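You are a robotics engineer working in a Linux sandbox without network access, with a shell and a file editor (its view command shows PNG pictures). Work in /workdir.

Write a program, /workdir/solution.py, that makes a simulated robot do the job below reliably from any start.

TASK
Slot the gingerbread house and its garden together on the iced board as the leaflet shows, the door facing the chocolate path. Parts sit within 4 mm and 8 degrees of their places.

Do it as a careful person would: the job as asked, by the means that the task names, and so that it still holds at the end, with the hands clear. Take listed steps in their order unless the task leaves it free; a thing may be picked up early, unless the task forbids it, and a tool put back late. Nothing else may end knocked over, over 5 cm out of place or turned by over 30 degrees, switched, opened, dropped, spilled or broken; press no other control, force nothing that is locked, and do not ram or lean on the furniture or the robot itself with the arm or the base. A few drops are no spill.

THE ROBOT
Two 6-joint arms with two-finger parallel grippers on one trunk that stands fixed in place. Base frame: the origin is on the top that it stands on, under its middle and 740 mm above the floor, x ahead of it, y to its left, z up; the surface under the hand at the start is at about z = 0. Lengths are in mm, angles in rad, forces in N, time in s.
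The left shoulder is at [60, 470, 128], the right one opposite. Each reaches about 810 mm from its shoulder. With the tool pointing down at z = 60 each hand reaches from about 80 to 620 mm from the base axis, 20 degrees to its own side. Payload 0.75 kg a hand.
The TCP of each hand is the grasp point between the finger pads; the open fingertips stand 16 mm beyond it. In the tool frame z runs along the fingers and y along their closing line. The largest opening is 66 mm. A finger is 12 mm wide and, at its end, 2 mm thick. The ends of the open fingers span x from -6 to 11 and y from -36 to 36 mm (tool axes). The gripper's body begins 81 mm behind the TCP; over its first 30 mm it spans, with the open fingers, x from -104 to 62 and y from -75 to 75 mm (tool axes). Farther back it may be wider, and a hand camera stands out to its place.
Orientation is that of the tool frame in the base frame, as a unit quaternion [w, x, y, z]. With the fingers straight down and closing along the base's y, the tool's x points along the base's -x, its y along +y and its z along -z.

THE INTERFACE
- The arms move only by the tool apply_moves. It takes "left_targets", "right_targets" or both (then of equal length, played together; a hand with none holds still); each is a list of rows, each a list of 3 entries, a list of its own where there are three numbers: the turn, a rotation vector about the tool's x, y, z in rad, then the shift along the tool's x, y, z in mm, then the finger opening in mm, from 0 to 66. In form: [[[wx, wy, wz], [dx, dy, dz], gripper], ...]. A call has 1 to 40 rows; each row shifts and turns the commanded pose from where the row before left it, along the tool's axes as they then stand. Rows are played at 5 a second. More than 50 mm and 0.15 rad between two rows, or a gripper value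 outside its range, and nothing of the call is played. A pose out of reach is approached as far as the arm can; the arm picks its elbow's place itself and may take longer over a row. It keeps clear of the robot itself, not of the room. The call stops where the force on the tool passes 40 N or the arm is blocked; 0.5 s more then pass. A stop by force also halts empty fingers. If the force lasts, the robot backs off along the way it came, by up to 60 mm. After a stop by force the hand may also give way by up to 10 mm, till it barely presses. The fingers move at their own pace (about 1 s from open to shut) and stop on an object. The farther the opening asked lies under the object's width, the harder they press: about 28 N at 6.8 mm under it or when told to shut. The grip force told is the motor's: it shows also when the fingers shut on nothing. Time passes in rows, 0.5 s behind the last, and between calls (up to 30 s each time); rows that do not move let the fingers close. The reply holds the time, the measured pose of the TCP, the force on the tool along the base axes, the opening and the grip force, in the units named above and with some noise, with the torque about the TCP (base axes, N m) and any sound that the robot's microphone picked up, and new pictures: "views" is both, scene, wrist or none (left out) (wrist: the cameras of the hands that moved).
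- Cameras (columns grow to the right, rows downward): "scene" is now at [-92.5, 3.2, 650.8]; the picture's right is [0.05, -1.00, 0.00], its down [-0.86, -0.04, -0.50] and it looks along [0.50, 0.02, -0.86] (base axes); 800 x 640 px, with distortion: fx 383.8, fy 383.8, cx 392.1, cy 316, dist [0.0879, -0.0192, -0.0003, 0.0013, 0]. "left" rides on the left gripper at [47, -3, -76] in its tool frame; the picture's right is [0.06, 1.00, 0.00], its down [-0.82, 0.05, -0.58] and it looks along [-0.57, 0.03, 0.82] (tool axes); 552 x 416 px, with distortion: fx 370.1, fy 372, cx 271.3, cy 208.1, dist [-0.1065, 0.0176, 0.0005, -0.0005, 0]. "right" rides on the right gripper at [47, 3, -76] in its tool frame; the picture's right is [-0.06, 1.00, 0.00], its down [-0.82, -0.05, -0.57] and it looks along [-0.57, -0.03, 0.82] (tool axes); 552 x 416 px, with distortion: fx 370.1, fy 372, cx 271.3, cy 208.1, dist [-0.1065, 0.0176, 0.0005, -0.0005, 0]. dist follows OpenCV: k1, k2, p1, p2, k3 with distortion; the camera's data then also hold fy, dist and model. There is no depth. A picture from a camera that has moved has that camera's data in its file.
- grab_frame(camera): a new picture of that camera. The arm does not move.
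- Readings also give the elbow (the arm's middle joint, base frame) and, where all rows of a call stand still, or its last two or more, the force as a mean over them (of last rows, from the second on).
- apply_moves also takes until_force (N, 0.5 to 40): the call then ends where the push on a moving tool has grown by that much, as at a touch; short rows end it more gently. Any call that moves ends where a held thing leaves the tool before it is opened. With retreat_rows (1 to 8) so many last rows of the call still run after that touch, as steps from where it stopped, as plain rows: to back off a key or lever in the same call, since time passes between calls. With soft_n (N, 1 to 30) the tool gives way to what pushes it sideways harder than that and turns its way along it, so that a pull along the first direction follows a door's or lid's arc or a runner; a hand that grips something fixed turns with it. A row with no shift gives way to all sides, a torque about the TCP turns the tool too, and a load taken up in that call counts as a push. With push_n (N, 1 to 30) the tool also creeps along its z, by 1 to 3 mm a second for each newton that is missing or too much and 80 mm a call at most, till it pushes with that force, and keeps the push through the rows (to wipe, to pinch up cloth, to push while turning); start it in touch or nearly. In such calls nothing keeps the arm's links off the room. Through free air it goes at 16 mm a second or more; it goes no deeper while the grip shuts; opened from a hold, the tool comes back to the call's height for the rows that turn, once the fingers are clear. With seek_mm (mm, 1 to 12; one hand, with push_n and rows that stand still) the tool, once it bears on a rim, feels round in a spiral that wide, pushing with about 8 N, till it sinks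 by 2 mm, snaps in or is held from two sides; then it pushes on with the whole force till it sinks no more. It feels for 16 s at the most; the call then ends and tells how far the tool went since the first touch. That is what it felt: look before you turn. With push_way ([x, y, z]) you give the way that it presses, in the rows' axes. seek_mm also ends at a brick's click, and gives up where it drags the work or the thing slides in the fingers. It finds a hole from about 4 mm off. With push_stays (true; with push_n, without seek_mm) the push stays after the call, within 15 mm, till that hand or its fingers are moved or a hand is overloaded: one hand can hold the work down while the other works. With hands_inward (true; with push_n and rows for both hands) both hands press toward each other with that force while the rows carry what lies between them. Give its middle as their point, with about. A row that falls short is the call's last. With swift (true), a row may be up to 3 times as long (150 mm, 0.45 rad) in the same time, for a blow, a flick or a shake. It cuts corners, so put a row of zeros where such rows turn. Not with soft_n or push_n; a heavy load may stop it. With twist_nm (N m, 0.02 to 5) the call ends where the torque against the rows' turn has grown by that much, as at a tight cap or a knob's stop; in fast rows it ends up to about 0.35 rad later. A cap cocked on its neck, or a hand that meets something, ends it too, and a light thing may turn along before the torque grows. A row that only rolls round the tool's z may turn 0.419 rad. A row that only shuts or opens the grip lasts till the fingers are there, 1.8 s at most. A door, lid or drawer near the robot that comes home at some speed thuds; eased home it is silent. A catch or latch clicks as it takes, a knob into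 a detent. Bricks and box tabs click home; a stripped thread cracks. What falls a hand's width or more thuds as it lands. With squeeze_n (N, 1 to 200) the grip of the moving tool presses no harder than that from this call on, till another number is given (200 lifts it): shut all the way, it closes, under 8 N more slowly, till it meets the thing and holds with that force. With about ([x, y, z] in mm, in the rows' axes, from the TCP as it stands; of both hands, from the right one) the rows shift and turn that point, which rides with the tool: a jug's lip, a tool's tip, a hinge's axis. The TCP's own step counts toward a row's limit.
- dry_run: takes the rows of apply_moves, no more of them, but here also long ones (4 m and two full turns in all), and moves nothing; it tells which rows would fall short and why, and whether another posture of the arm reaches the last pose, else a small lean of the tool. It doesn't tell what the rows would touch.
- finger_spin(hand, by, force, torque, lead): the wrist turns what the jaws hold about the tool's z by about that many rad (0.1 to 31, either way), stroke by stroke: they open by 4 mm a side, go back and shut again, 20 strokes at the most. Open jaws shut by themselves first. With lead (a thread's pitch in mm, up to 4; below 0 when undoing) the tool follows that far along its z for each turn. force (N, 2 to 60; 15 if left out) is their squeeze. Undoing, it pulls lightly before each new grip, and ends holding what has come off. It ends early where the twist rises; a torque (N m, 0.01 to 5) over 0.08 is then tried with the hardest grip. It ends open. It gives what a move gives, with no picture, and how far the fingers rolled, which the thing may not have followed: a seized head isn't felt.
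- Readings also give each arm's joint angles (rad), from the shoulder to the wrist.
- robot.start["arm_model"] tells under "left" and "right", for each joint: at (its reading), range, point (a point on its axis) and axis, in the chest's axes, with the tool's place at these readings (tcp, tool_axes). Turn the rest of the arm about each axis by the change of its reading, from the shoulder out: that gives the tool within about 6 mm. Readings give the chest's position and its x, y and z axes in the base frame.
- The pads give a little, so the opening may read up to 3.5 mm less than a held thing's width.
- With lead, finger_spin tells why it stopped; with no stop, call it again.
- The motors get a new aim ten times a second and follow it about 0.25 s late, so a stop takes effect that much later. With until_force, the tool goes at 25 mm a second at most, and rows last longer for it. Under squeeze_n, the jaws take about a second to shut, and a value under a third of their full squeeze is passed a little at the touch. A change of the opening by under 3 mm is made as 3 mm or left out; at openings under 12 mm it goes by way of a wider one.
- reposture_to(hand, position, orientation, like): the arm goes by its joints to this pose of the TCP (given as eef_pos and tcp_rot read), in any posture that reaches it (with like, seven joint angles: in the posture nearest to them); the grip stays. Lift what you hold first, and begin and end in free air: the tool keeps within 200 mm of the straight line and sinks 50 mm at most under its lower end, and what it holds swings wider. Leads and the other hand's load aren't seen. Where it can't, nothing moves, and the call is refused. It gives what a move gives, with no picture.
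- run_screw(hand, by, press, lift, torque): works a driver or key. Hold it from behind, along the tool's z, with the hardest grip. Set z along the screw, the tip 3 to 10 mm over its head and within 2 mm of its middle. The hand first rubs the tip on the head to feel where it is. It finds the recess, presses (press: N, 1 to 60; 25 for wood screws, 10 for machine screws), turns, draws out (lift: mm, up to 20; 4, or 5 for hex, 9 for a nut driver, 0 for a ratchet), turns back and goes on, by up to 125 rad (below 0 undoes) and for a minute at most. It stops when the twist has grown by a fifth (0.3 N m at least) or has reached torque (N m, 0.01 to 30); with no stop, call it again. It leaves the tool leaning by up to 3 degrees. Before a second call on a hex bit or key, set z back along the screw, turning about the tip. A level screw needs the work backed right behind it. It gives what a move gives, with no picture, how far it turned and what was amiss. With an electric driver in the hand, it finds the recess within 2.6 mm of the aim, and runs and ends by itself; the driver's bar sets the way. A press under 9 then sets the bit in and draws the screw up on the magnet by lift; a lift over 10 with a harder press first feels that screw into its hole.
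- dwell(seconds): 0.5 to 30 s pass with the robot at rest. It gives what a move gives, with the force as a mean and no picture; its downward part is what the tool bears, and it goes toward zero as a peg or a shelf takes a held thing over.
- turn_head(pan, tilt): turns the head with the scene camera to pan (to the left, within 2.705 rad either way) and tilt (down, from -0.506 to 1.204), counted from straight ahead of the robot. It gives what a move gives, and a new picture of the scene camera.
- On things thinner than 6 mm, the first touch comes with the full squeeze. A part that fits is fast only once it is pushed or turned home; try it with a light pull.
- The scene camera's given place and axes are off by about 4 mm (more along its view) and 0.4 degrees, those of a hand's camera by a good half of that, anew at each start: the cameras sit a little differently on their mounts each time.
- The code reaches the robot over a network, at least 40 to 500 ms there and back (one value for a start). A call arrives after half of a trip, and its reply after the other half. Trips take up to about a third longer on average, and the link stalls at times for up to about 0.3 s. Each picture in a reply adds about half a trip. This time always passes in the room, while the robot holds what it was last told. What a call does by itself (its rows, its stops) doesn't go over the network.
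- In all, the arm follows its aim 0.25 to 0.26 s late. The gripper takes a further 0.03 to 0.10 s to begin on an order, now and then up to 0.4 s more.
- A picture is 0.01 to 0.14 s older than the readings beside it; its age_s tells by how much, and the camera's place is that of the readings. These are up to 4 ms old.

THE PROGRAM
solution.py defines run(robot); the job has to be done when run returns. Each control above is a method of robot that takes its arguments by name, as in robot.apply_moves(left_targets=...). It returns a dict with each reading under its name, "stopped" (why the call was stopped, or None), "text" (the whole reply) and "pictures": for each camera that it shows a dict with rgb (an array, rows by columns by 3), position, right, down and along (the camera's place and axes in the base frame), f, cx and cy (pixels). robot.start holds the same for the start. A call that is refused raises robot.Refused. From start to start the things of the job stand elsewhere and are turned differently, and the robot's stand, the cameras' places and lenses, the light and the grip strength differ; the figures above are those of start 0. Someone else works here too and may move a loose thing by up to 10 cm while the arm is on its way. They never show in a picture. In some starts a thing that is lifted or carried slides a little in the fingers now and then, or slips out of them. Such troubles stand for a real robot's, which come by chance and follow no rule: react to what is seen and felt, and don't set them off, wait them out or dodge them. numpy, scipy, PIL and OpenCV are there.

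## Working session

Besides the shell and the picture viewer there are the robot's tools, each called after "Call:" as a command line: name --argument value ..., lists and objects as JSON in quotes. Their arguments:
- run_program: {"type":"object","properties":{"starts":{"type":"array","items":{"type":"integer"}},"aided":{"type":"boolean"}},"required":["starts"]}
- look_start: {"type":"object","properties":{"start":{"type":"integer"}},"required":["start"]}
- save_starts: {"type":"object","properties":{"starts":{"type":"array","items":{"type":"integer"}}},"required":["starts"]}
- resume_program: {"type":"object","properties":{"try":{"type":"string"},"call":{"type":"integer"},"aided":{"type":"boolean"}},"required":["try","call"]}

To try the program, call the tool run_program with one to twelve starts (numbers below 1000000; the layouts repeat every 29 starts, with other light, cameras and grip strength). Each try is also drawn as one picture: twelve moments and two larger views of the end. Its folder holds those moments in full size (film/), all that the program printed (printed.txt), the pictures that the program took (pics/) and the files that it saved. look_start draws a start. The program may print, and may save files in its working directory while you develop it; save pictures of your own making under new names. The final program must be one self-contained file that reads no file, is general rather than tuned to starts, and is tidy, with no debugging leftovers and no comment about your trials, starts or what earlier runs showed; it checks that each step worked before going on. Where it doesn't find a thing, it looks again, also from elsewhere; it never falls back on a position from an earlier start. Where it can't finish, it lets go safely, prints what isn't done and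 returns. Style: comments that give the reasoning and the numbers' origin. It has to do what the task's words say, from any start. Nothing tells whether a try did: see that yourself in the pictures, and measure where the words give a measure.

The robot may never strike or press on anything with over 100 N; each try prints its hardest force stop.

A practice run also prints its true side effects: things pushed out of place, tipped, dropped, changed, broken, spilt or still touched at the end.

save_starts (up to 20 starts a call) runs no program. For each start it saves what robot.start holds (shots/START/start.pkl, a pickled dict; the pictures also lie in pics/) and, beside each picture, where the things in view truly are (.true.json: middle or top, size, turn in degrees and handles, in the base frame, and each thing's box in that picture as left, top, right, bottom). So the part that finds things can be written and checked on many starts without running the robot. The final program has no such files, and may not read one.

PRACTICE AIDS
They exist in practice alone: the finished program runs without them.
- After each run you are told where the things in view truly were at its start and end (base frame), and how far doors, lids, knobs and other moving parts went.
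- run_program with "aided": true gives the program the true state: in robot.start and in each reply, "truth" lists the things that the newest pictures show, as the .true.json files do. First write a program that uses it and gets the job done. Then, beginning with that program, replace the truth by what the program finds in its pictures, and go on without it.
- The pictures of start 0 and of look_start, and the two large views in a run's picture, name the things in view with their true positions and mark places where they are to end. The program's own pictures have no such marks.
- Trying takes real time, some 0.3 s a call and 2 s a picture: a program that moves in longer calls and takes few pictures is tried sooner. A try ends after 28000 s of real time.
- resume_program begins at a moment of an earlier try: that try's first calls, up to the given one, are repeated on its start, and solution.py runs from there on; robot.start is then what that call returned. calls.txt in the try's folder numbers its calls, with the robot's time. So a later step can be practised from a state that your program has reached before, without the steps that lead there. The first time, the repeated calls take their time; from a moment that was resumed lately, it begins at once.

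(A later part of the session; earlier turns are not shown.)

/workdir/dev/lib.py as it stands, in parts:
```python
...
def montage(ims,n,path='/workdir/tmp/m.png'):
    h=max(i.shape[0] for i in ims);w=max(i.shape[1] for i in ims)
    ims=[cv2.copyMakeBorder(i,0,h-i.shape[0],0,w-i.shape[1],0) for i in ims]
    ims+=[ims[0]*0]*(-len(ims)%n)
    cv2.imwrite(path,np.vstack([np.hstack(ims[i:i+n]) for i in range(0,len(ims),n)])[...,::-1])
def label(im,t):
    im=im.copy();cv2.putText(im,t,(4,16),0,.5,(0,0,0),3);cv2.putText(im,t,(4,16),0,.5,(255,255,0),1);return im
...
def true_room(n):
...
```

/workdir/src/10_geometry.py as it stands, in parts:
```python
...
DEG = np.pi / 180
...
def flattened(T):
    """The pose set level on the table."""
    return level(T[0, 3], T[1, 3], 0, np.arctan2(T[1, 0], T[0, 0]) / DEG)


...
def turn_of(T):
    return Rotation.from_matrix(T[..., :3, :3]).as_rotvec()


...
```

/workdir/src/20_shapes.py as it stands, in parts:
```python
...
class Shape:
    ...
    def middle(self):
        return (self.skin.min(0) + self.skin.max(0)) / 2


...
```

```bash
cd /workdir && cat src/80_job.py dev/suffix.py
```

```text
# --------------------------------------------------------------------------- building

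IN_HAND = (3, 1.5, 3), (3, 5, 3)        # mm and degrees by which a part may have moved in the fingers
HOPS = [(0, 0), (0, 0), (0, 1.5), (0, -1.5), (1.5, 0), (-1.5, 0)]     # mm aside for each try at a slot


class Builder(Team):
    """Takes parts, passes them on and slots them in."""

    def stand_off(self, arm, tool, least, opening, solids):
        """How far back along its axis the hand begins or ends a straight run to tool:
        least mm, or up to 42 more where that is farther from other things."""
        backs = least + np.arange(0, 43, 6)
        q = solve_joints(arm.side, tool @ shift(np.outer(-backs, Z)))
        gap = np.where(joint_room(q) > 0, clearance(arm.side, q, opening, solids), -FAR)
        passable = np.minimum.accumulate(gap) >= min(gap[0], 6) - 1
        return backs[np.argmax(np.minimum(gap, 22) * passable - 99 * ~passable)]

    def opening_for(self, arm, part, grip):
        """As wide as the neighbours allow, so that the fingers pass the part with room to spare."""
        q = solve_joints(arm.side, part.T @ grip["T"] @ shift(np.outer([0, -0.5, -1], grip["back"] * Z)))
        solids = self.obstacles(arm, part)
        options = np.minimum(grip["width"] + SPARE + np.array([0, 3, 6, 10]), 66)
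        gap = np.array([clearance(arm.side, q, opening, solids).min() for opening in options])
        return options[np.argmax(np.minimum(gap, (options - grip["width"]) / 2) + options / 100)]

    def take(self, arm, part, grip):
        """Grips a part that rests somewhere or that the other hand holds out."""
        giver = part.holder()
        tool = part.T @ grip["T"]
        self.make_way(arm, solve_joints(arm.side, np.array([tool, shift(lift_of(part)) @ tool])))
        opening = self.opening_for(arm, part, grip)
        back = self.stand_off(arm, tool, grip["back"], opening, self.obstacles(arm))
        self.go(arm, solve_joints(arm.side, tool @ shift(-back * Z)), opening)
        views = [self.look(arm)]
        if giver:
            views.append(self.look(giver))
            found = self.pinpoint(views, part, giver.T @ shift(PINCH), *IN_HAND)
            fit(views, [part], self.room.things(), [Doubt(part, shift(part.middle()), 2, 2), camera_doubt(views[1])])
        else:
            if part.parent in (self.room.rack, self.room.tray):
                self.room.refit(views, part.parent)
            found = self.pinpoint(views, part, shift(part.middle()), (2.5, 2.5, 1), 2.5)
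        if not found:
            if not giver:
                self.room.lose(part)
            raise Trouble(f"the {part.name} is not where it was")
        tool = part.T @ grip["T"]
        way, arm.grip = tool[:3, 2], grip
        arm.settle(tool @ shift(-back * Z), PINCH, way)
        if arm.slide(tool, PINCH, way, 10, grip["back"] - 8) < 3:
            arm.set_opening(0)
        if not grip["width"] - 4.5 < arm.gap < grip["width"] + 3:
            arm.set_opening(opening)
            self.back_off(arm)
            raise Trouble(f"the fingers missed the {part.name}")
        lift = lift_of(part)
        self.room.pick(part, arm)
        if giver:
            self.let_go(giver)
        elif arm.slide(shift(lift) @ arm.T, PINCH, unit(lift), 7) > 6:
            raise Trouble(f"the {part.name} does not come free")

    def let_go(self, arm):
        part, arm.load = arm.load, None
        if part.parent is arm:
            self.room.note(part)
        grip = arm.grip.copy()
        grip["T"] = inverse(part.T) @ arm.T
        arm.set_opening(self.opening_for(arm, part, grip))
        self.back_off(arm)

    def back_off(self, arm):
        """Draws the open fingers straight back from a part."""
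        back = self.stand_off(arm, arm.T, arm.grip["back"], arm.opening, self.obstacles(arm))
        arm.slide(arm.T @ shift(-back * Z), PINCH, -arm.T[:3, 2], 10)
        arm.grip = None

    def hand_over(self, giver, route):
        part = giver.load
        self.go(giver, solve_joints(giver.side, route.via @ inverse(part.local)))
        self.take(self.other(giver), part, route.second)

    def measure(self, views, part, place, frame, shifts, turns):
        """Finds the part and those it sits on, all relative to the board as the same pictures show it."""
        room, anchors = self.room, [anchor.part for anchor, _ in place.anchors]
        for view in views:
            self.register(view)
        doubts = [camera_doubt(view) for view in views] + [Doubt(a, shift(a.middle()), 0.7, 0.7) for a in anchors]
        if anchors:
            fit(views, [room.board] + anchors, room.things(), doubts)
        seen = self.pinpoint(views, part, frame, shifts, turns)
        if seen:
            fit(views, [part, room.board] + anchors, room.things(), doubts + [Doubt(part, frame, shifts, turns)])
        return seen

    def watch(self, arm, part, place, count, keep_clear, shifts, turns):
        """Measures a part at its place by this hand's picture and count of the other hand's, or more if need be."""
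        landmarks = [self.room.board] + [anchor.part for anchor, _ in place.anchors]
        frame = arm.T @ shift(PINCH) if arm.load else shift(part.middle())
        views = [self.look(arm)]
        for more in (count, 1, 1):
            views = self.observe(self.other(arm), part, more, landmarks, views, keep_clear)
            if self.measure(views, part, place, frame, shifts, turns):
                return
        raise Trouble(f"the {part.name} is not seen where it should be")

    def insert(self, arm, place):
        """Holds the part over its place, has the other hand look at it from two sides, and lowers it."""
        room, part = self.room, arm.load
        goal = place.goal(room.board)
        costs = place_costs(arm.side, part.kind, goal, place, arm.held_by(), solids_of(room.things(part)), 0.06)
        part.T = part.T @ part.kind.turns[costs.argmin()]
        up, top = goal[:3, 2], place.depth + HOVER

        def tool_at(height):
            return shift(height * up) @ place.goal(room.board) @ inverse(part.local)

        def point():
            return apply(part.local, place.point)

        def rise_to(height):
            arm.slide(shift((height + arm.miss(tool_at(0), point()) @ up) * up) @ arm.T, point(), up, 7)

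        course = solve_joints(arm.side, np.array([tool_at(top), tool_at(0), tool_at(0) @ shift(-(arm.grip["back"] + 30) * Z)]))
        self.make_way(arm, course)
        self.go(arm, course[0])
        sweep = [solid for q in course[1:] for solid in arm_solids(arm.side, q, arm.gap + 17)] + part.solids(goal)
        self.watch(arm, part, place, 2, sweep, *IN_HAND)
        arm.settle(tool_at(top - 6), point(), up)
        try:
            for attempt, hop in enumerate(HOPS):
                arm.slide(shift(goal[:3, :2] @ hop) @ tool_at(0), point(), -up, 5, place.entry)
                self.watch(arm, part, place, 1, sweep, 1.5, 3)
                miss = arm.miss(tool_at(0), point())
                if miss @ -up < 2 and norm(miss) < 4:
                    break
                # Once it has entered, it may only have slid in the fingers.
                if attempt or miss @ -up > place.entry - 4:
                    rise_to(place.entry + 8)
                    self.watch(arm, part, place, 2, sweep, 1.5, 3)
            else:
                raise Trouble(f"the {part.name} does not go in")
        except Trouble:
            rise_to(top)
            raise
        self.let_go(arm)
        if not self.measure([self.look(arm), self.look(self.other(arm))], part, place, shift(part.middle()), 1.5, 2):
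            room.lose(part)
            raise Trouble(f"the {part.name} did not stay where it was put")
        room.note(part)

    def set_down(self, arm, T):
        self.insert(arm, Place(arm.load.name, inverse(self.room.board.T) @ T, 4, arm.load.shape.middle()))

    def advance(self, place):
        """The next move toward filling the place, planned from how things stand now."""
        room = self.room
        arm = next((arm for arm in self.arms if arm.load), None)
        if arm is None:
            parts = [place.part] if place.part else [p for p in room.parts if p.name == place.name and p.known and not p.place]
            routes = [(find_route(room, part, place, None), part) for part in parts]
            route, part = min(routes, key=lambda option: option[0].cost, default=(NO_ROUTE, None))
            if route is NO_ROUTE:
                raise Trouble(f"no {place.name} can be brought to its place")
            return self.take(self.arms[route.side == "right"], part, route.grip)
        route = find_route(room, arm.load, place, (arm.side, arm.held_by()))
        if route is NO_ROUTE:
            raise Trouble(f"the {place.name} cannot be brought to its place by this grip")
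        if route.via is None:
            self.insert(arm, place)
        elif route.second is None:
            self.set_down(arm, route.via)
        else:
            self.hand_over(arm, route)

    def recover(self):
        """Gets the hands out of wherever they stopped and looks at everything anew."""
        for arm in self.arms:
            if arm.load:
                arm.rest(5)
                if arm.gap < arm.grip["width"] / 2:
                    self.room.lose(arm.load)
                    arm.load = None
            if arm.grip is not None and not arm.load:
                arm.set_opening(min(max(arm.opening, arm.grip["width"] + SPARE), 66))
                self.back_off(arm)
        self.survey()

    def fill(self, place):
        """Works at one place till it is done, or till it has gone wrong four times."""
        troubles, upset = 0, False
        for _ in range(16):
            try:
                if upset or self.misplaced(self.overview()):
                    self.recover()
                upset = False
                if place.done(self.room.board) or not place.ready() or troubles == 4:
                    break
                self.advance(place)
                if place.done(self.room.board):
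                    break
            except Trouble as trouble:
                print(f"Trying again: {trouble}.")
                troubles, upset = troubles + 1, True

    def build(self):
        room = self.room
        self.begin()
        self.survey()
        for step in room.steps:
            for place in sorted(step, key=lambda place: -(room.board.T @ place.T)[:2, 3].sum()):
                if not place.done(room.board):
                    self.fill(place)
        for arm in self.arms:
            self.park(arm)


def run(robot):
    Builder(robot).build()


# ---- development only
import pickle,time,glob,os,sys,traceback
np.set_printoptions(suppress=True,linewidth=220,precision=1)
CFG=dict(stop_after=None,only=None,verbose=1)
#CFG
class D: n=0;t=0;t0=time.time();truth=None;depth=0;k=0;shots=[];calls=[]
def P(*a): print('%4d %4.0f %4.0fs'%(D.n,D.t,time.time()-D.t0),' '*D.depth,*a,flush=True)
_call=Arm.call
def call(self,control,**k):
    r=_call(self,control,**k);D.n+=1;D.t=r['t'];D.last=r
    if r.get('truth') and r['pictures']: D.truth=r['truth']['things'] if isinstance(r['truth'],dict) else r['truth']
    D.calls.append((D.n,self.side,control.__name__,self.q.copy(),self.motors.copy(),self.aim.copy(),self.gap,r[self.side+'_ft_force']))
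    if r['stopped'] or 'heard' in r['text'] or 'out of reach' in r['text']: P('!!',self.side,r['stopped'],[l for l in r['text'].split('\n') if 'heard' in l or 'reach' in l],r[self.side+'_ft_force'])
    return r
Arm.call=call
KEY={'wall':'side wall','man':'gingerbread man'}
def vs_truth(part):
    if not D.truth: return ''
    c=[t for t in D.truth if KEY.get(part.name,part.name) in t['name']]
    if not c: return 'no truth'
    t=min(c,key=lambda t:norm(t['centre']-part.middle()))
    return 'est-true %s tilt %.0f/%.0f yaw %.0f/%.0f'%(part.middle()-t['centre'],np.degrees(np.arccos(part.T[2,2])),t['tilt'],np.degrees(np.arctan2(part.T[1,0],part.T[0,0])),t['yaw'])
def draw(view,things,others):
    im=view.rgb.copy()
    for t in things:
        m=view.visible_marks(t,others)
        if not len(m): continue
        uv,n,_=view.edges(m,t.T);off,cl=view.match(m,uv,n,2)
        for p,o,c in zip(uv,off,cl):
            cv2.circle(im,tuple(np.round(p*8).astype(int)),6,(0,255,0) if c>0 and abs(o)<.8 else (255,255,0) if c>0 else (255,0,255),-1,cv2.LINE_AA,3)
    return im
def state(b):
    r=b.room;fit_=[r.board,r.leaflet,r.rack,r.tray];pl=list(itertools.chain(*r.steps));owners=[None]+fit_+b.arms
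    return dict(t=D.t,n=D.n,fit=[(f.T,f in r.fittings) for f in fit_],seat=b.scene_seat,lens={a.side:dict(a.lens,rgb=a.lens['rgb'].shape) for a in b.arms},
        parts=[(p.local,[o is p.parent for o in owners].index(True),p.known,pl.index(p.place) if p.place else None) for p in r.parts],
        arms=[dict({k:getattr(a,k) for k in 'offset camera mount opening grip margin aim band q T gap motors'.split()},load=r.parts.index(a.load) if a.load else None) for a in b.arms],
        extra={k:v for k,v in b.__dict__.items() if isinstance(v,(int,float,bool))})
def restore(b,s):
    r=b.room;fit_=[r.board,r.leaflet,r.rack,r.tray];pl=list(itertools.chain(*r.steps));owners=[None]+fit_+b.arms
    for f,(T,k) in zip(fit_,s['fit']): f.T=T
    r.fittings=[f for f,(T,k) in zip(fit_,s['fit']) if k];b.scene_seat=s['seat']
    for p,(l,o,k,i) in zip(r.parts,s['parts']):
        p.parent,p.local,p.known,p.place=owners[o],l,k,None if i is None else pl[i]
        if i is not None: pl[i].part=p
    for a,d in zip(b.arms,s['arms']):
        a.__dict__.update(d);a.load=None if d['load'] is None else r.parts[d['load']]
    b.__dict__.update(s['extra'])
def keep(tag,views,things,**more):
    b=D.b;D.k+=1;name='dbg/%04d_%03d_%s'%(D.n,D.k,tag.replace(' ','_'))
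    if not views: return
    ims=[draw(v,things,b.room.things()) for v in views];h=max(i.shape[0] for i in ims)
    cv2.imwrite(name+'.jpg',np.hstack([cv2.copyMakeBorder(i,0,h-i.shape[0],0,0,0) for i in ims])[...,::-1])
    pickle.dump(dict(state=state(b),views=[(v.raw,v.T,v.T0,v.qs) for v in views],truth=D.truth,**more),open(name+'.pkl','wb'))
_view=Team.view
def view(self,picture,T):
    v=_view(self,picture,T);v.T0=T;v.qs=[(a.side,a.q,a.gap) for a in self.arms]
    v.raw=dict(picture,rgb=cv2.imencode('.png',picture['rgb'])[1]);return v
Team.view=view
def wrap(cls,name,before=None,after=None,indent=True):
    f=getattr(cls,name) if cls else globals()[name]
    def g(*a,**k):
        x=before(*a,**k) if before else None
        D.depth+=indent
        try: r=f(*a,**k)
        finally: D.depth-=indent
        if after: after(r,x,*a,**k)
        return r
    if cls: setattr(cls,name,g)
    else: globals()[name]=g
def dT(A,B,p):
    d=drift(A@inverse(B),p);return '%s %s'%(d[:3],d[3:]/DEG)
def sup(views,p): return ' '.join('%.2f/%d'%v.support(p,D.b.room.things()) for v in views)
def a_pin(r,x,b,views,part,*a):
    P('pin',part.name,r,'' if r and sys._getframe(2).f_code.co_name=='measure' else sup(views,part),'moved',dT(part.T,x,part.middle()),vs_truth(part));keep('pin_'+part.name,views,[part],before=x,part=b.room.parts.index(part),args=a)
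wrap(Team,'pinpoint',lambda b,v,p,*a:p.T,a_pin)
def a_meas(r,x,b,views,part,place,*a):
    r and P('measured',sup(views,part),'board',sup(views,b.room.board),'off goal',dT(part.T,place.goal(b.room.board),apply(part.T,place.point)),'miss %.1f %.1f'%place.miss(part,b.room.board),'cams',*['%.1f'%norm(drift(v.T@inverse(v.T0),part.middle())[:3]) for v in views])
wrap(Builder,'measure',None,a_meas)
def a_fp(r,x,room,views,part,near,*a):
    P('find',part.name,'%.2f'%r,part.middle(),vs_truth(part),'%.0fs'%(time.time()-x))
    if r>.35: keep('find_'+part.name,views,[part],near=near)
wrap(Room,'find_part',lambda *a:time.time(),a_fp)
wrap(Room,'find_fitting',None,lambda r,x,room,v,t:P('fitting',t.name,r,t.T[:2,3],'%.1f'%(turn_of(t.T)[2]/DEG),'%.2f/%d'%v.support(room.group(t)[0],room.group(t)[1])))
wrap(Room,'lose',lambda room,p:sys._getframe(2).f_code.co_name not in('note','pick') and P('LOSE',p.name),None,0)
def a_adj(r,x,b,s,g):
    if len(s)%6==0:
        res=np.array([drift(forward(a.side,m+a.offset)@a.camera@seen@inverse(b.room.board.T),b.room.board.middle()) for a,m,seen,w in s])
        P('calib',*[(1000*a.offset,drift(inverse(a.mount)@a.camera,0*X)*np.repeat([1,1000],3)) for a in b.arms],'res',res.std(0)*np.repeat([10,1000],3),b.room.board.T[:2,3])
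wrap(Team,'adjust',None,a_adj)
wrap(Team,'identify',lambda b,s:P('identify at',s))
wrap(Room,'seek_fitting',None,lambda r,x,room,v,t,*a:len(v)>1 and (P('seek',t.name,r,t.T[:2,3],sup(v,room.group(t)[0])),keep('seek',v,[p for p in room.parts if p.parent is t])))
def g2s(g): return '%s w%.0f z%s b%d'%(apply(g['T'],PINCH).round(),g['width'],g['T'][:3,2],g['back'])
wrap(None,'find_route',lambda *a:time.time(),lambda r,x,room,part,*a:P('route',part.name,r.side,'%.1f'%r.cost,g2s(r.grip) if r.side else '','' if r.via is None else r.via[:3,3],'' if r.second is None else g2s(r.second),'%.0fs'%(time.time()-x)))
wrap(Builder,'take',lambda b,a,p,g:P('TAKE',a.side,p.name,g2s(g)))
wrap(Builder,'insert',lambda b,a,p:P('INSERT',a.side,p.name,p.T[:3,3]))
wrap(Team,'misplaced',None,lambda r,x,b,v:(P('overview',*['%s %.2f/%d'%(p.name[:3],*s) for p in b.room.parts if p.known and not p.holder() for s in [v.support(p,b.room.things())] if s[1]>20 and s[0]<.4]),r and keep('over',[v],r)))
wrap(Builder,'recover',lambda b:P('RECOVER'))
wrap(Arm,'slide',lambda a,g,p,w,*r:(D.n,a.miss(g,p)@w),lambda r,x,a,g,p,w,*_:(CFG['verbose'] or r>1.5) and P('slide',a.side,'%.0f in %d, short %.1f, aside %.1f'%(x[1],D.n-x[0],r,norm(np.cross(a.miss(g,p),w))),'f',D.last[a.side+'_ft_force']))
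wrap(Arm,'settle',lambda *a:D.n,lambda r,x,a,g,p,w:CFG['verbose'] and P('settle',a.side,D.n-x,a.miss(g,p),'%.1f'%(norm(turn_of(inverse(a.T)@g))/DEG)))
wrap(Arm,'travel',lambda *a:D.t,lambda r,x,a,path:CFG['verbose']>1 and P('travel',a.side,len(path),a.T[:3,3],'err',a.miss(forward(a.side,path[-1]),0*X),'%.0fs'%(D.t-x)))
wrap(Arm,'set_opening',lambda a,o:a.opening,lambda r,x,a,o:o==0 and x and P('shut',a.side,a.gap))
class Stop(Exception): pass
def b_adv(b,place):
    pickle.dump(state(b),open('state_%04d.pkl'%D.n,'wb'))
    if CFG['stop_after'] is not None and sum(p.place is not None for p in b.room.parts)>=CFG['stop_after']: raise Stop
wrap(Builder,'advance',b_adv,None,0)
def run(robot):
    os.makedirs('dbg',exist_ok=True)
    if robot.start['t']>0:
        for f in sorted(glob.glob('/workdir/runs/*/state_*.pkl'))[::-1]:
            s=pickle.load(open(f,'rb'))
            if abs(s['t']-robot.start['t'])<.01 and norm(s['arms'][0]['motors']-read_joints(robot.start,'left'))<.01: break
        else: print('no state');return
        robot.start['pictures']={k:dict(v,rgb=np.zeros(v['rgb'],np.uint8)) for k,v in s['lens'].items()}
    b=D.b=Builder(robot)
    if robot.start['t']>0:
        print('restored',f);restore(b,s);D.n=s['n'];_s=b.survey
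        b.begin=lambda:None
        def once(): b.survey=_s
        b.survey=once
    try: b.build()
    except Stop: pass
    except Exception: print('\n'.join(l for l in traceback.format_exc().split('\n') if '~' not in l and 'in g' not in l and 'r=f' not in l))
    for pl in itertools.chain(*b.room.steps): print('END',pl.name,pl.part and '%.1f %.1f'%pl.miss(pl.part,b.room.board),end='; ')
    P('finished');pickle.dump(D.calls,open('calls.pkl','wb'));print('\n'*3000)
```

```bash
cd /workdir && cat src/30_vision.py; cat dev/lib.py dev/f1.py dev/ed.py
```

```text
# --------------------------------------------------------------------------- seeing

class Thing:
    """A shape at a pose. It rides along with its parent: the board, a stand or a hand."""

    def __init__(self, name, shape, T=np.eye(4), parent=None):
        self.name, self.shape, self.parent = name, shape, parent
        self.T = T

    @property
    def T(self):
        return self.local if self.parent is None else self.parent.T @ self.local

    @T.setter
    def T(self, T):
        self.local = T if self.parent is None else inverse(self.parent.T) @ T

    def ride(self, parent):
        T, self.parent = self.T, parent
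        self.T = T

    def carriers(self):
        return [self] + (self.parent.carriers() if isinstance(self.parent, Thing) else [])

    def solids(self, T=None):
        T = self.T if T is None else T
        return [(solid, T @ frame) for solid, frame in self.shape.solids]

    def middle(self):
        return apply(self.T, self.shape.middle())


def solids_of(things):
    return [solid for thing in things for solid in thing.solids()]


def hidden(points, eye, solids, margin):
    result = np.zeros(len(points), bool)
    if not len(points):
        return result
    # All sight lines lie in a tube round the middle one; solids outside it are skipped.
    middle = points.mean(0)
    tube, way, length = norm(points - middle).max() + margin, unit(middle - eye), norm(middle - eye)
    for solid, T in solids:
        centre = T[:3, :3] @ solid.middle + T[:3, 3] - eye
        aside = centre - way * min(max(centre @ way, 0), length)
        if aside @ aside < (tube + solid.radius) ** 2:
            result |= solid.hides((points - T[:3, 3]) @ T[:3, :3], (eye - T[:3, 3]) @ T[:3, :3], margin)
    return result


def camera_pose(picture):
    return pose(axes_from(picture["along"], picture["right"]), picture["position"])


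class Camera:
    """A pinhole camera at the pose T, and the robot's solids as they then stand."""

    def __init__(self, picture, T, robot_solids):
        self.T, self.size = T, np.array(picture["rgb"].shape[1::-1])
        self.focal, self.centre = np.array([picture["f"], picture["fy"]]), np.array([picture["cx"], picture["cy"]])
        self.robot = [(solid, inverse(T) @ frame) for solid, frame in robot_solids]

    def pixels(self, points):
        """Of points in the camera's own axes."""
        return points[..., :2] / np.maximum(points[..., 2:], 1) * self.focal + self.centre

    def sees(self, points, solids, border=6):
        local = apply(inverse(self.T), points)
        uv = self.pixels(local)
        seen = (local[:, 2] > 30) & (uv > border).all(1) & (uv < self.size - border).all(1)
        seen[seen] = ~hidden(local[seen], np.zeros(3), self.robot, 1.5)
        seen[seen] = ~hidden(points[seen], self.T[:3, 3], solids, 0.5)
        return seen

    def visible_marks(self, thing, others):
        """Those of the thing's marks that should show, in its own axes."""
        marks, eye = thing.shape.marks, apply(inverse(thing.T), self.T[:3, 3])
        rays = unit(eye - marks["point"])
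        keep = ((marks["face"] * rays).sum(1) >= marks["least"]) & ((marks["back"] * rays).sum(1) <= 0)
        keep &= np.abs((marks["along"] * rays).sum(1)) < 0.95
        # Start each sight line clear of the surface that the mark lies on.
        starts = marks["point"] + rays * (2 + 2 * marks["radius"][:, None])
        keep[keep] = ~hidden(starts[keep], eye, thing.shape.solids, -0.6)
        solids = solids_of(other for other in others if other is not thing)
        keep[keep] = self.sees(apply(thing.T, starts[keep]), solids)
        # Biscuit in front of biscuit has no outline.
        brown = keep & (marks["colour"] == BROWN)
        beside = marks["point"][brown] + 1.5 * unit(np.cross(marks["along"], rays)[brown])
        biscuit = [(solid, T) for solid, T in solids + thing.solids() if solid.colour == BROWN]
        keep[brown] = ~hidden(apply(thing.T, beside + 150 * unit(beside - eye)), self.T[:3, 3], biscuit, 0)
        return marks[keep]

    def edges(self, marks, T):
        """For marks on a thing at T: their pixels, a stride outward across each edge, and strides per mm of shift.
        A stride is a pixel, or more from close by, since the shapes are true to about 0.3 mm only."""
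        local = inverse(self.T) @ T
        points = apply(local, marks["point"])
        uv, scale = self.pixels(points), self.focal / points[:, 2:]
        way = unit(self.pixels(points + 0.1 * marks["along"] @ local[:3, :3].T) - uv)
        normal, stride = way[:, ::-1] * (-1, 1), np.hypot(1, 0.3 * scale[:, :1])
        gain = normal * scale / stride
        gain = np.column_stack([gain, -(gain * points[:, :2]).sum(1) / points[:, 2]])
        return uv + normal * marks["radius"][:, None] * scale, normal * stride, gain @ self.T[:3, :3].T


class View(Camera):
    """A picture, freed of its distortion."""

    def __init__(self, picture, T, robot_solids):
        super().__init__(picture, T, robot_solids)
        K = np.array([[self.focal[0], 0, self.centre[0]], [0, self.focal[1], self.centre[1]], [0, 0, 1]])
        maps = cv2.initUndistortRectifyMap(K, np.array(picture["dist"], float), None, K, tuple(self.size), cv2.CV_32FC1)
        self.rgb = cv2.remap(picture["rgb"], *maps, cv2.INTER_CUBIC, borderMode=cv2.BORDER_REPLICATE)
        r, g, b = cv2.split(cv2.GaussianBlur(self.rgb.astype(np.float32), (0, 0), 0.6))
        top, low = np.maximum(np.maximum(r, g), b) + 12, np.minimum(np.minimum(r, g), b) + 12
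        # For each colour, a linear mix that falls at its edge, which places that edge without bias,
        # and a cue that does not depend on exposure and falls by about 1 there, which vouches for it.
        strength, light = 1 - low / top, np.log(b + 12)
        redness = cv2.morphologyEx((r + b - 2 * g) / top, cv2.MORPH_CLOSE,      # a white swirl on red counts as red
                                   cv2.getStructuringElement(cv2.MORPH_ELLIPSE, (7, 7)))
        self.mixes = cv2.merge([0.3 * r - b, b, 0.5 * r - g, g - r, b])
        self.cues = cv2.merge([np.clip(strength, 0.3, 0.7) / 0.3, light / 0.5, np.clip(redness, 0.2, 0.6) / 0.25,
                               np.clip((g - r) / top, -0.15, 0.2) / 0.25, light / 0.3])
        # Where each colour may be claimed: a stick only where the picture is pale and not dark.
        self.claim = np.ones_like(self.cues)
        self.claim[..., EITHER] = np.clip((0.3 - strength) / 0.1, 0, 1) * (top > 75)

    def discounting(self, things):
        """This view for seeking something else: the colours of these things are spoken for."""
        other = copy.copy(self)
        other.claim = self.claim.copy()
        for thing, (colour, taken) in itertools.product(things, ((BROWN, [BROWN, WHITE]), (RED, [RED, BROWN]))):
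            points = apply(inverse(self.T) @ thing.T, thing.shape.marks["point"][thing.shape.marks["colour"] == colour])
            if len(points) and points[:, 2].min() > 30:
                hull, mask = cv2.convexHull(np.int32(self.pixels(points))), np.zeros(self.size[::-1], np.uint8)
                cv2.fillConvexPoly(mask, hull, 1)
                cv2.polylines(mask, [hull], True, 1, int(6 * self.focal[0] / points[:, 2].mean()) + 1)
                for channel in taken:
                    other.claim[mask > 0, channel] = 0
        return other

    def patches(self, colours):
        """Where the picture is plainly one of these (brown or red) and not spoken for."""
        return np.uint8(np.any([self.cues[..., c] * self.claim[..., c] > {BROWN: 1.8, RED: 1.25}[c] for c in colours], 0))

    def near_patch(self, points, colour, distance):
        local = apply(inverse(self.T), points)
        u, v = np.clip(self.pixels(local), 0, self.size - 1).astype(int).T
        gaps = cv2.distanceTransform(1 - self.patches([colour]), cv2.DIST_L2, 3)
        return gaps[v, u] * np.abs(local[:, 2]) / self.focal[0] < distance

    def match(self, marks, uv, stride, span):
        """Each mark's best edge within span strides: how far off it is, and how clear (0 to 1)."""
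        run = np.arange(-span - 2, span + 3)
        spots = (uv[:, None] + run[:, None] * stride[:, None]).astype(np.float32)
        rows = np.arange(len(uv))
        mix, cue = (cv2.remap(image, spots, None, cv2.INTER_LINEAR, borderMode=cv2.BORDER_REPLICATE)
                    [rows, :, marks["colour"]] for image in (self.mixes, self.cues))
        either = marks["colour"] == EITHER
        fall = mix[:, :-2] - mix[:, 2:]
        clear = np.maximum(cue[:, :-4], cue[:, 1:-3]) - np.minimum(cue[:, 3:-1], cue[:, 4:])
        fall[either], clear[either] = np.abs(fall[either]), np.abs(cue[either, :-4] - cue[either, 4:])
        before, here, after, clear = fall[:, :-2], fall[:, 1:-1], fall[:, 2:], np.clip(clear, 0, 1)
        clear = clear * ((here >= before) & (here > after) & (here > 5) & (clear > 0.25))
        best = (clear * np.exp(-(run[2:-2] / (span + 1)) ** 2)).argmax(1)
        before, here, after = before[rows, best], here[rows, best], after[rows, best]
        return run[2:-2][best] + 0.5 * (before - after) / np.minimum(before - 2 * here + after, -1e-6), clear[rows, best]

    def support(self, thing, others):
        """The share of the thing's visible marks that lie on a fitting edge, and how many are visible."""
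        marks = self.visible_marks(thing, others)
        if not len(marks):
            return 0.0, 0
        offset, clear = self.match(marks, *self.edges(marks, thing.T)[:2], 2)
        return float(np.mean(np.minimum(2 * clear, 1) * np.exp(-(offset / 1.5) ** 2))), len(marks)

    def contrast(self, marks, poses, reach):
        """For each pose, how well the colours reach mm to either side of the marks' edges agree with them."""
        local = (inverse(self.T) @ poses).astype(np.float32)
        R, eye = local[:, :3, :3], inverse(local)[:, :3, 3].astype(np.float32)
        point, along, face, back = (marks[field].T.astype(np.float32) for field in ("point", "along", "face", "back"))
        shows = ((eye @ face - (face * point).sum(0) >= marks["least"] * norm(eye)[:, None])
                 & (eye @ back <= (back * point).sum(0)))
        shows &= (marks["radius"] == 0) | (2.6 * marks["radius"] > reach)      # fine piping only misleads a coarse search
        x, y, z = np.moveaxis(R @ point + local[:, :3, 3:], 1, 0)
        dx, dy, dz = np.moveaxis(R @ along, 1, 0)
        scale = np.float32(self.focal[0]) / np.maximum(z, 30)
        nx, ny = y * dz - z * dy, z * dx - x * dz
        length = np.hypot(nx, ny) + np.float32(1e-6)
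        nx, ny = nx / length, ny / length
        radius = marks["radius"].astype(np.float32)
        cells = []
        for aside in (np.where(radius > 0, 0, -reach).astype(np.float32), radius + reach):
            u = np.clip((x + aside * nx) * scale + np.float32(self.centre[0] + 0.5), 0, self.size[0] - 1)
            v = np.clip((y + aside * ny) * scale + np.float32(self.centre[1] + 0.5), 0, self.size[1] - 1)
            cells.append((v.astype(int) * self.size[0] + u.astype(int)) * 5 + marks["colour"])
        fall = self.cues.take(cells[0]) - self.cues.take(cells[1])
        fall = np.clip(np.where(marks["colour"] == EITHER, np.abs(fall), fall), -0.3, 1) * self.claim.take(cells[0])
        return (fall * shows).sum(1) / (shows.sum(1) + 3)


class Doubt:
    """How far a thing or a camera may be from where it is thought to be: standard deviations of
    shifts (mm) along and turns (degrees) about the axes of frame."""

    def __init__(self, subject, frame, shifts, turns):
        self.subject, self.frame = subject, frame
        self.sigma = np.r_[np.broadcast_to(shifts, 3), np.broadcast_to(turns, 3) * DEG]

    def slopes(self, camera, thing, points, gain):
        """Strides by which these marks move for each of the six steps."""
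        sense = -1 if self.subject is camera else self.subject in thing.carriers()
        R = self.frame[:3, :3]
        return sense * np.hstack([gain @ R, np.cross(points - self.frame[:3, 3], gain) @ R])


def fit(views, things, others, doubts, begun=0.0):
    """Moves the doubted things and cameras till the things' marks lie on the pictures' edges:
    Gauss-Newton with a narrowing search, in which edges that are far off count for little.
    begun are the steps already made. It tells the sum of all steps' squares, in standard deviations."""
    sigma = np.concatenate([doubt.sigma for doubt in doubts])
    total = np.zeros(len(sigma)) + begun
    for stage, span in enumerate((6, 4, 3, 2, 2)):
        if stage % 3 == 0:
            seen = [(view, thing, view.visible_marks(thing, others)) for view in views for thing in things]
        slopes, offsets, clears = [np.zeros((0, len(sigma)))], [[]], [[]]
        for view, thing, marks in seen:
            if len(marks):
                uv, stride, gain = view.edges(marks, thing.T)
                offset, clear = view.match(marks, uv, stride, span)
                points = apply(thing.T, marks["point"])
                slopes.append(np.hstack([doubt.slopes(view, thing, points, gain) for doubt in doubts]))
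                offsets.append(offset * (clear > 0))
                clears.append(clear)
        J, offset, clear = np.vstack(slopes), np.concatenate(offsets), np.concatenate(clears)
        step = np.zeros(len(sigma))
        for _ in range(6):
            weight = clear / (1 + ((offset - J @ step) / (0.45 * span)) ** 2) ** 2 / (0.5 * span) ** 2
            step = np.linalg.solve(J.T * weight @ J + np.diag(sigma ** -2), J.T @ (weight * offset) - total / sigma ** 2)
        total += step
        for doubt, part in zip(doubts, step.reshape(-1, 6)):
            doubt.subject.T = doubt.frame @ twist(part) @ inverse(doubt.frame) @ doubt.subject.T
    return ((total / sigma) ** 2).sum()


def ranked(views, marks, poses, reach, count, penalty=0.0):
    """The indices of the poses that suit the pictures best; marks holds one set for each view."""
    chunks = np.array_split(poses, 1 + len(poses) * max(map(len, marks)) // 200000)
    scores = np.mean([np.concatenate([view.contrast(own, chunk, np.float32(reach)) for chunk in chunks])
                      for view, own in zip(views, marks)], 0)
    return np.argsort(penalty - scores)[:count]


def unlike(poses, shape, distance, count):
    """The indices of the first poses that differ from all earlier ones by more than distance."""
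    points = apply(poses, shape.skin[::1 + len(shape.skin) // 12])
    left, chosen = np.arange(len(poses)), []
    while len(left) and len(chosen) < count:
        chosen.append(left[0])
        left = left[norm(points[left] - points[left[0]]).mean(1) > distance]
    return chosen


def joint_support(views, thing, others):
    shares, counts = np.transpose([view.support(thing, others) for view in views])
    return shares @ counts / (counts.sum() + 5)


def locate(views, thing, others, doubt):
    """Finds the thing within the doubt about it and tells its support. Repeating patterns would trap
    a plain fit, so a narrowing swarm of random poses goes first, and the best few are fitted."""
    start, frame, random = thing.T, doubt.frame, np.random.default_rng(1)
    marks = [random.permutation(view.visible_marks(thing, others))[:160] for view in views]
    if sum(map(len, marks)) < 8:
        return 0.0
    steps, reach = np.zeros((1, 6)), min(max(doubt.sigma[:3].max(), 1.5), 3.0)
    for scale, share in ((1.3, 1), (0.5, 0.8), (0.25, 0.5)):
        steps = np.vstack([steps, random.choice(steps, 1500) + scale * doubt.sigma * random.normal(size=(1500, 6))])
        poses = frame @ twist(steps) @ inverse(frame) @ start
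        order = ranked(views, marks, poses, max(share * reach, 1.0), 200, 0.004 * ((steps / doubt.sigma) ** 2).sum(1))
        steps = steps[order[unlike(poses[order], thing.shape, scale * reach, 20)]]
    results = []
    for step in np.vstack([steps[:3], np.zeros(6)]):
        thing.T = frame @ twist(step) @ inverse(frame) @ start
        strain = fit(views, [thing], others, [doubt], step)
        results.append((joint_support(views, thing, others), strain, thing.T))
    support, _, thing.T = max(results, key=lambda result: result[0] - 0.003 * result[1])
    return support


def overlap(shape, poses, things):
    """How deep the shape, at each of these poses, would stick in the things or in the table."""
    points = apply(poses, shape.skin[::1 + len(shape.skin) // 60])
    depth = -points[..., 2].min(-1)
    for solid, T in solids_of(things):
        depth = np.maximum(depth, -solid.distance(apply(inverse(T), points)).min(-1))
    return depth


def hunt(views, thing, others, poses, shifts, turns, give, tries=8):
    """Finds the thing near one of very many poses, which more and more marks thin out. It may not stick
    deeper than give in what else is known. It tells how well both edges and colours suit it, from 0 to 1."""
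    marks = np.random.default_rng(0).permutation(thing.shape.marks)
    for used, count in ((80, 5000), (500, 1000)):
        poses = poses[ranked(views, [marks[:used]] * len(views), poses, 3, count)] if len(poses) else poses
    poses = poses[overlap(thing.shape, poses, others) < give]
    results = [(0.0, thing.T)]
    for thing.T in poses[unlike(poses, thing.shape, 8, tries)]:
        support = locate(views, thing, others, Doubt(thing, shift(thing.middle()), shifts, turns))
        colours = np.mean([view.contrast(view.visible_marks(thing, others), thing.T[None], np.float32(2))
                           for view in views])
        results.append((np.sqrt(support * max(colours, 0)), thing.T))
    score, thing.T = max(results, key=lambda result: result[0])
    return score


def camera_doubt(camera):
    """What is left after calibration: the arm's play and sag."""
    return Doubt(camera, camera.T, 1.0, 0.3)


def information(camera, subject, landmarks, others):
    """What a picture would tell of the subject's pose, when the landmarks have to fix the camera's own."""
    doubts = [Doubt(subject, shift(subject.middle()), 1, 1), camera_doubt(camera)]
    H = np.diag(np.r_[np.zeros(6), doubts[1].sigma ** -2])
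    for thing in [subject] + landmarks:
        marks = camera.visible_marks(thing, others)
        if len(marks):
            points, gain = apply(thing.T, marks["point"]), camera.edges(marks, thing.T)[2]
            J = np.hstack([doubt.slopes(camera, thing, points, gain) for doubt in doubts])
            H += J.T @ J / 3.0 ** 2         # neighbouring marks err alike, so each counts as 3 strides
    return H[:6, :6] - H[:6, 6:] @ np.linalg.solve(H[6:, 6:], H[6:, :6])


import sys,pickle,glob,time,json
sys.path.insert(0,'/workdir/dev')
for f in sorted(glob.glob('/workdir/src/[1-8]*.py')): exec(compile(open(f).read(),f,'exec'))
np.set_printoptions(suppress=True,linewidth=200,precision=2)
def overlay(view,things,others=None,s=2,crop=None,robot=False):
    im=cv2.resize(view.rgb,None,fx=s,fy=s,interpolation=cv2.INTER_CUBIC)
    for t in things:
        m=view.visible_marks(t,others if others is not None else things)
        if not len(m): continue
        uv,n,_=view.edges(m,t.T);off,cl=view.match(m,uv,n,2)
        for p,o,c in zip(uv,off,cl):
            col=(0,255,0) if c>0 and abs(o)<.8 else (255,255,0) if c>0 else (255,0,255)
            cv2.circle(im,tuple(np.round(((p+.5)*s-.5)*8).astype(int)),8,col,-1,cv2.LINE_AA,3)
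    if robot:
        g=grid(np.arange(0,view.size[0],6),np.arange(0,view.size[1],6));P=np.c_[(g-view.centre)/view.focal,np.ones(len(g))]*900
        for p in g[hidden(P,np.zeros(3),view.robot,1.5)]: cv2.circle(im,tuple((p*s).astype(int)),1,(0,160,255),-1)
    if crop is not None:
        c=view.pixels(apply(inverse(view.T),crop[0]))*s;w,h=crop[1:]
        im=cv2.getRectSubPix(im,(w,h),(float(round(c[0]))+.5*(w%2==0),float(round(c[1]))+.5*(h%2==0)))
    return im
def montage(ims,n,path='/workdir/tmp/m.png'):
    h=max(i.shape[0] for i in ims);w=max(i.shape[1] for i in ims)
    ims=[cv2.copyMakeBorder(i,0,h-i.shape[0],0,w-i.shape[1],0) for i in ims]
    ims+=[ims[0]*0]*(-len(ims)%n)
    cv2.imwrite(path,np.vstack([np.hstack(ims[i:i+n]) for i in range(0,len(ims),n)])[...,::-1])
def label(im,t):
    im=im.copy();cv2.putText(im,t,(4,16),0,.5,(0,0,0),3);cv2.putText(im,t,(4,16),0,.5,(255,255,0),1);return im
def logview(l):
    side=l['side'];p=l['o']['pictures'][side];o=l['o']
    rs=hand_solids(l['T'],o[side+'_finger_gap'])
    rs=hand_solids(l['Tc']@inverse(camera_pose(p))@read_tool(o,side),o[side+'_finger_gap'])
    if l.get('holder') is not None: rs+=hand_solids(l['holder'],o[('left' if side=='right' else 'right')+'_finger_gap'])
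    return View(p,l['Tc'].copy(),rs)
def truth_of(o):
    t=o['truth'];return t['things'] if isinstance(t,dict) else t

LEAF={0:(517,-199,-85),1:(527,-233,-87),2:(516,-236,-90),3:(526,-259,-87),4:(518,-231,-91),5:(514,-301,-86),6:(533,-308,-85),7:(505,-293,-91),8:(513,-254,-96),9:(535,-297,-88),10:(492,-294,-91),11:(518,-285,-92),12:(523,-273,-87),13:(526,-235,-88),14:(524,-247,-95),15:(497,-262,-89),16:(470,-244,-87),17:(510,-232,-94),18:(519,-269,-94),19:(514,-289,-88),20:(461,-283,-91),21:(526,-224,-92),22:(467,-311,-87),23:(505,-288,-81),24:(502,-281,-98),25:(488,-241,-91),26:(497,-293,-89),27:(525,-224,-87),28:(509,-226,-92)}
def true_room(n):
    tr=json.load(open(f'/workdir/shots/{n}/pics/000_scene.true.json'))['things'];room=Room()
    def named(k): return [t for t in tr if k in t['name']]
    b=named('iced')[0];room.board.T=level(*b['centre'][:2],0,b['yaw'])
    d=named('door')[0];room.rack.T=level(*d['centre'][:2],0,d['yaw'])
    f=min(named('fence'),key=lambda t:t['centre'][0]);room.tray.T=level(*f['centre'][:2],0,f['yaw'])
    x,y,a=LEAF[n];room.leaflet.T=level(x,y,0,a)
    room.fittings=[room.board,room.leaflet,room.rack,room.tray]
    for p,t in zip(room.parts[10:],named('roof')+named('chim')+named('lolli')):
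        R=spin(Z,t['yaw'])@spin(X,t['tilt'])
        if p.name=='chimney' and t['tilt']>80 and t['centre'][2]>16: R=spin(Z,t['yaw'])@spin(Y,90)
        p.T=shift(t['centre'])@R@shift(-p.shape.middle())
    for p in room.parts: p.known=True
    return room
def desc(g):
    return '%s w%.0f z%s x%s b%d c%.1f'%(apply(g['T'],PINCH).round(),g['width'],g['T'][:3,2].round(1),g['T'][:3,0].round(1),g['back'],g['cost'])
def why(room,side,part,P,lift,top=3):
    res=[]
    for g in all_grips(part.kind):
        tool=P@g['T'];qs=solve_joints(side,np.array([tool,tool@shift(-g['back']*Z),shift(lift)@tool]))
        if joint_room(qs[0])<-0.1: continue
        op=np.array([g["width"]+SPARE]*2+[g['width']])
        c=clearance(side,qs,op,solids_of(room.things(part)))
        res.append((min(c.min(),100*joint_room(qs).min()),g,qs,op,c))
    for _,g,qs,op,c in sorted(res,key=lambda r:-r[0])[:top]:
        k=c.argmin();d={t.name:clearance(side,qs[k,None],op[k],t.solids())[0] for t in room.things(part)};d['room']=clearance(side,qs[k,None],op[k],[])[0]-.001
        print('     ',side,desc(g),'gaps',c.round(1),min(d,key=d.get),'room',joint_room(qs).round(2),qs[joint_room(qs).argmin()].round(1))

class FakeRobot: Refused=Exception
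_sfx=open('/workdir/dev/suffix.py').read()
exec(_sfx[_sfx.index('def state(b)'):_sfx.index('def keep(')])
def load(pattern):
    f=sorted(glob.glob('/workdir/runs/'+pattern+'*.pkl'))[-1];d=pickle.load(open(f,'rb'));s=d.get('state',d)
    r=FakeRobot();r.start=pickle.load(open('/workdir/shots/0/start.pkl','rb'));b=Builder(r);restore(b,s)
    for a in b.arms: a.lens=dict(s['lens'][a.side],rgb=np.zeros(s['lens'][a.side]['rgb'],np.uint8))
    vs=[]
    for raw,T,T0,qs in d.get('views',[]):
        v=View(dict(raw,rgb=cv2.imdecode(raw['rgb'],1)),T0,[x for a in qs for x in arm_solids(*a)]);v.T=T;v.T0=T0;vs.append(v)
    return b,vs,d
def dT(A,B,p):
    d=drift(A@inverse(B),p);return '%s %s'%(d[:3],d[3:]/DEG)
from lib import *
t=time.time()
for k,kind in KINDS.items():
    g=all_grips(kind);print(k,len(g),round(kind.heft,2),'%.1fs'%(time.time()-t),end='; ')
print()
rng=np.random.default_rng(0)
for n in map(int,sys.argv[1:]):
    room=true_room(n);out=[];t=time.time()
    for step in room.steps:
        for place in sorted(step,key=lambda p:-(room.board.T@p.T)[:2,3].sum()):
            rs=[(find_route(room,p,place,None),p) for p in room.parts if p.name==place.name and p.place is None]
            r,p=min(rs,key=lambda x:x[0].cost)
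            out.append('%s:%s%s%.0f'%(place.name[:3],(r.side or '?')[0].upper(),'' if r.via is None else 't' if r.second is None else 'h',r.cost))
            p.T=room.board.T@place.T;p.ride(room.board);p.place=place;place.part=p
    print(n,' '.join(out),'%.0fs'%(time.time()-t),flush=True)
def sub(f,a,b,n=1):
    import glob
    f=glob.glob('/workdir/src/%s*'%f)[0] if f.isdigit() else '/workdir/'+f
    s=open(f).read();assert a in s,(f,a);assert n!=1 or s.count(a)==1,('several',f,a)
    open(f,'w').write(s.replace(a,b))
def between(f,a,b,new):
    import glob
    f=glob.glob('/workdir/src/%s*'%f)[0] if f.isdigit() else '/workdir/'+f
    s=open(f).read();i=s.index(a);j=s.index(b,i+1) if b else len(s)
    open(f,'w').write(s[:i]+new+s[j:])
```

```bash
cd /workdir && cat > tmp/a.py <<'E'
from lib import *
ims=[]
for n in (0,3,7,9,15,21):
    im=cv2.imread(f'/workdir/shots/{n}/pics/000_scene.png')[...,::-1]
    ims.append(label(cv2.resize(im[60:520,40:760],None,fx=.9,fy=.9,interpolation=cv2.INTER_AREA),str(n)))
montage(ims,3)
for n in range(29):
    r=true_room(n)
    f=lambda t:'(%3.0f,%4.0f,%4.0f)'%(*t.T[:2,3],turn_of(flattened(t.T))[2]/DEG)
    print(n,'B',f(r.board),'R',f(r.rack),'T',f(r.tray),*['%s(%3.0f,%4.0f,%2.0f)'%(p.name[0],*p.middle()) for p in r.parts[10:]])
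E
./py tmp/a.py
```

```text
0 B (325,  35, -90) R (348, 396, -80) T (349,-224, -83) r(265,-364,32) r(384,-349,32) c(295,-227,41) l(267,-155, 5) l(390,-118,31)
1 B (343,  42, -92) R (369, 401, -91) T (365,-197, -90) r(265,-325,32) r(385,-325,32) c(229,-188,41) l(463,-172, 5) l(310,-222,45)
2 B (325,  37, -89) R (369, 387, -87) T (365,-197, -90) r(265,-325,32) r(385,-325,32) c(245,-195,41) l(454,-167, 5) l(484,-205, 5)
3 B (347,  32,  83) R (387, 393, -92) T (361,-253, -87) r(268,-385,32) r(415,-404,32) c(256,-228,41) l(305,-227,45) l(308,-280,45)
4 B (329,  42, -89) R (379, 398, -93) T (359,-188, -86) r(267,-322,32) r(391,-359,32) c(259,-212,41) l(463,-125, 5) l(305,-216,45)
5 B (334,  46, -91) R (380, 387, -92) T (365,-197, -90) r(265,-325,32) r(412,-375,32) c(216,-176,41) l(326,-120,27) l(472,-221, 5)
6 B (325,  35, -90) R (379, 401, -95) T (345,-240, -79) r(270,-384,32) r(388,-362,32) c(286,-220,41) l(243,-173, 5) l(295,-275,45)
7 B (315,  -4,  -1) R (363, 357, -98) T (365,-197, -90) r(265,-325,32) r(385,-325,32) c(483,-150,19) l(310,-169,45) l(268,-135,11)
8 B (276,  38,  -5) R (373, 377, -88) T (365,-197, -90) r(265,-325,32) r(394,-343,32) c(272,-159,41) l(310,-169,45) l(489,-209, 5)
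9 B (329,  41, -94) R (373, 401, -83) T (365,-197, -90) r(265,-325,32) r(401,-369,32) c(459,-171,23) l(461,-252, 5) l(324,-131, 5)
10 B (303,  45, -92) R (310, 412, -88) T (291,-236, -77) r(223,-383,32) r(340,-356,32) c(386,-207,23) l(269,-121, 5) l(244,-273,45)
11 B (320,  45, -86) R (349, 399, -86) T (365,-197, -90) r(265,-325,32) r(385,-325,32) c(489,-132,19) l(284,-133, 5) l(467,-259, 5)
12 B (356,  29, -90) R (348, 389, -86) T (363,-194, -90) r(264,-323,32) r(422,-320,32) c(243,-193,41) l(308,-166,45) l(491,-146, 5)
13 B (319,  38, -87) R (362, 409, -91) T (365,-197, -90) r(265,-325,32) r(385,-325,32) c(265,-154,41) l(310,-169,45) l(310,-222,45)
14 B (272,  21, 177) R (384, 355, -99) T (333,-230, -73) r(274,-381,32) r(389,-347,32) c(239,-237,41) l(273,-219,45) l(288,-270,45)
15 B (315,  57, 178) R (355, 390, -93) T (365,-197, -90) r(265,-325,32) r(403,-330,32) c(247,-113,19) l(411,-124, 5) l(474,-191, 9)
16 B (275,  35, -90) R (311, 401, -89) T (315,-197, -90) r(215,-325,32) r(335,-325,32) c(195,-195,41) l(223,-116,31) l(444,-346, 5)
17 B (339,  47, -92) R (351, 393, -89) T (346,-244, -79) r(273,-389,32) r(391,-365,32) c(296,-223,41) l(255,-120,20) l(297,-279,45)
18 B (260,  46, -15) R (358, 396, -93) T (365,-197, -90) r(265,-325,32) r(385,-325,32) c(245,-195,41) l(310,-169,45) l(461,-246, 5)
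19 B (289,  28, 176) R (367, 373, -93) T (365,-197, -90) r(265,-325,32) r(385,-325,32) c(255,-214,41) l(463,-260, 5) l(310,-222,45)
20 B (275,  35, -90) R (298, 403, -86) T (315,-197, -90) r(215,-325,32) r(335,-325,32) c(252,-199,41) l(348,-112,31) l(407,-155, 5)
21 B (314,  43, -89) R (370, 402, -84) T (365,-197, -90) r(265,-325,32) r(385,-325,32) c(245,-195,41) l(310,-169,45) l(310,-222,45)
22 B (310,  42, -90) R (305, 387, -88) T (315,-197, -90) r(215,-325,32) r(354,-337,32) c(216,-185,41) l(424,-178,10) l(433,-230, 9)
23 B (328,  25, -90) R (373, 390, -99) T (363,-193, -88) r(267,-324,32) r(387,-321,32) c(236,-169,41) l(307,-167,45) l(308,-220,45)
24 B (330,  44, -93) R (365, 391, -94) T (349,-217, -83) r(264,-356,32) r(401,-362,32) c(258,-248,41) l(277,-165,10) l(297,-248,45)
25 B (218,  34,  96) R (308, 385, -90) T (315,-197, -90) r(215,-325,32) r(335,-325,32) c(216,-208,41) l(434,-167, 5) l(260,-222,45)
26 B (333,  41, -89) R (357, 403, -78) T (365,-197, -90) r(265,-325,32) r(407,-304,32) c(245,-195,41) l(472,-170, 5) l(310,-222,45)
27 B (291,  39, -14) R (375, 404, -89) T (365,-197, -90) r(265,-325,32) r(385,-325,32) c(238,-166,41) l(324,-132, 5) l(310,-222,45)
28 B (323,  21,-177) R (384, 404, -93) T (358,-241, -88) r(264,-373,32) r(384,-368,32) c(218,-224,41) l(464,-182, 5) l(471,-240, 7)
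```

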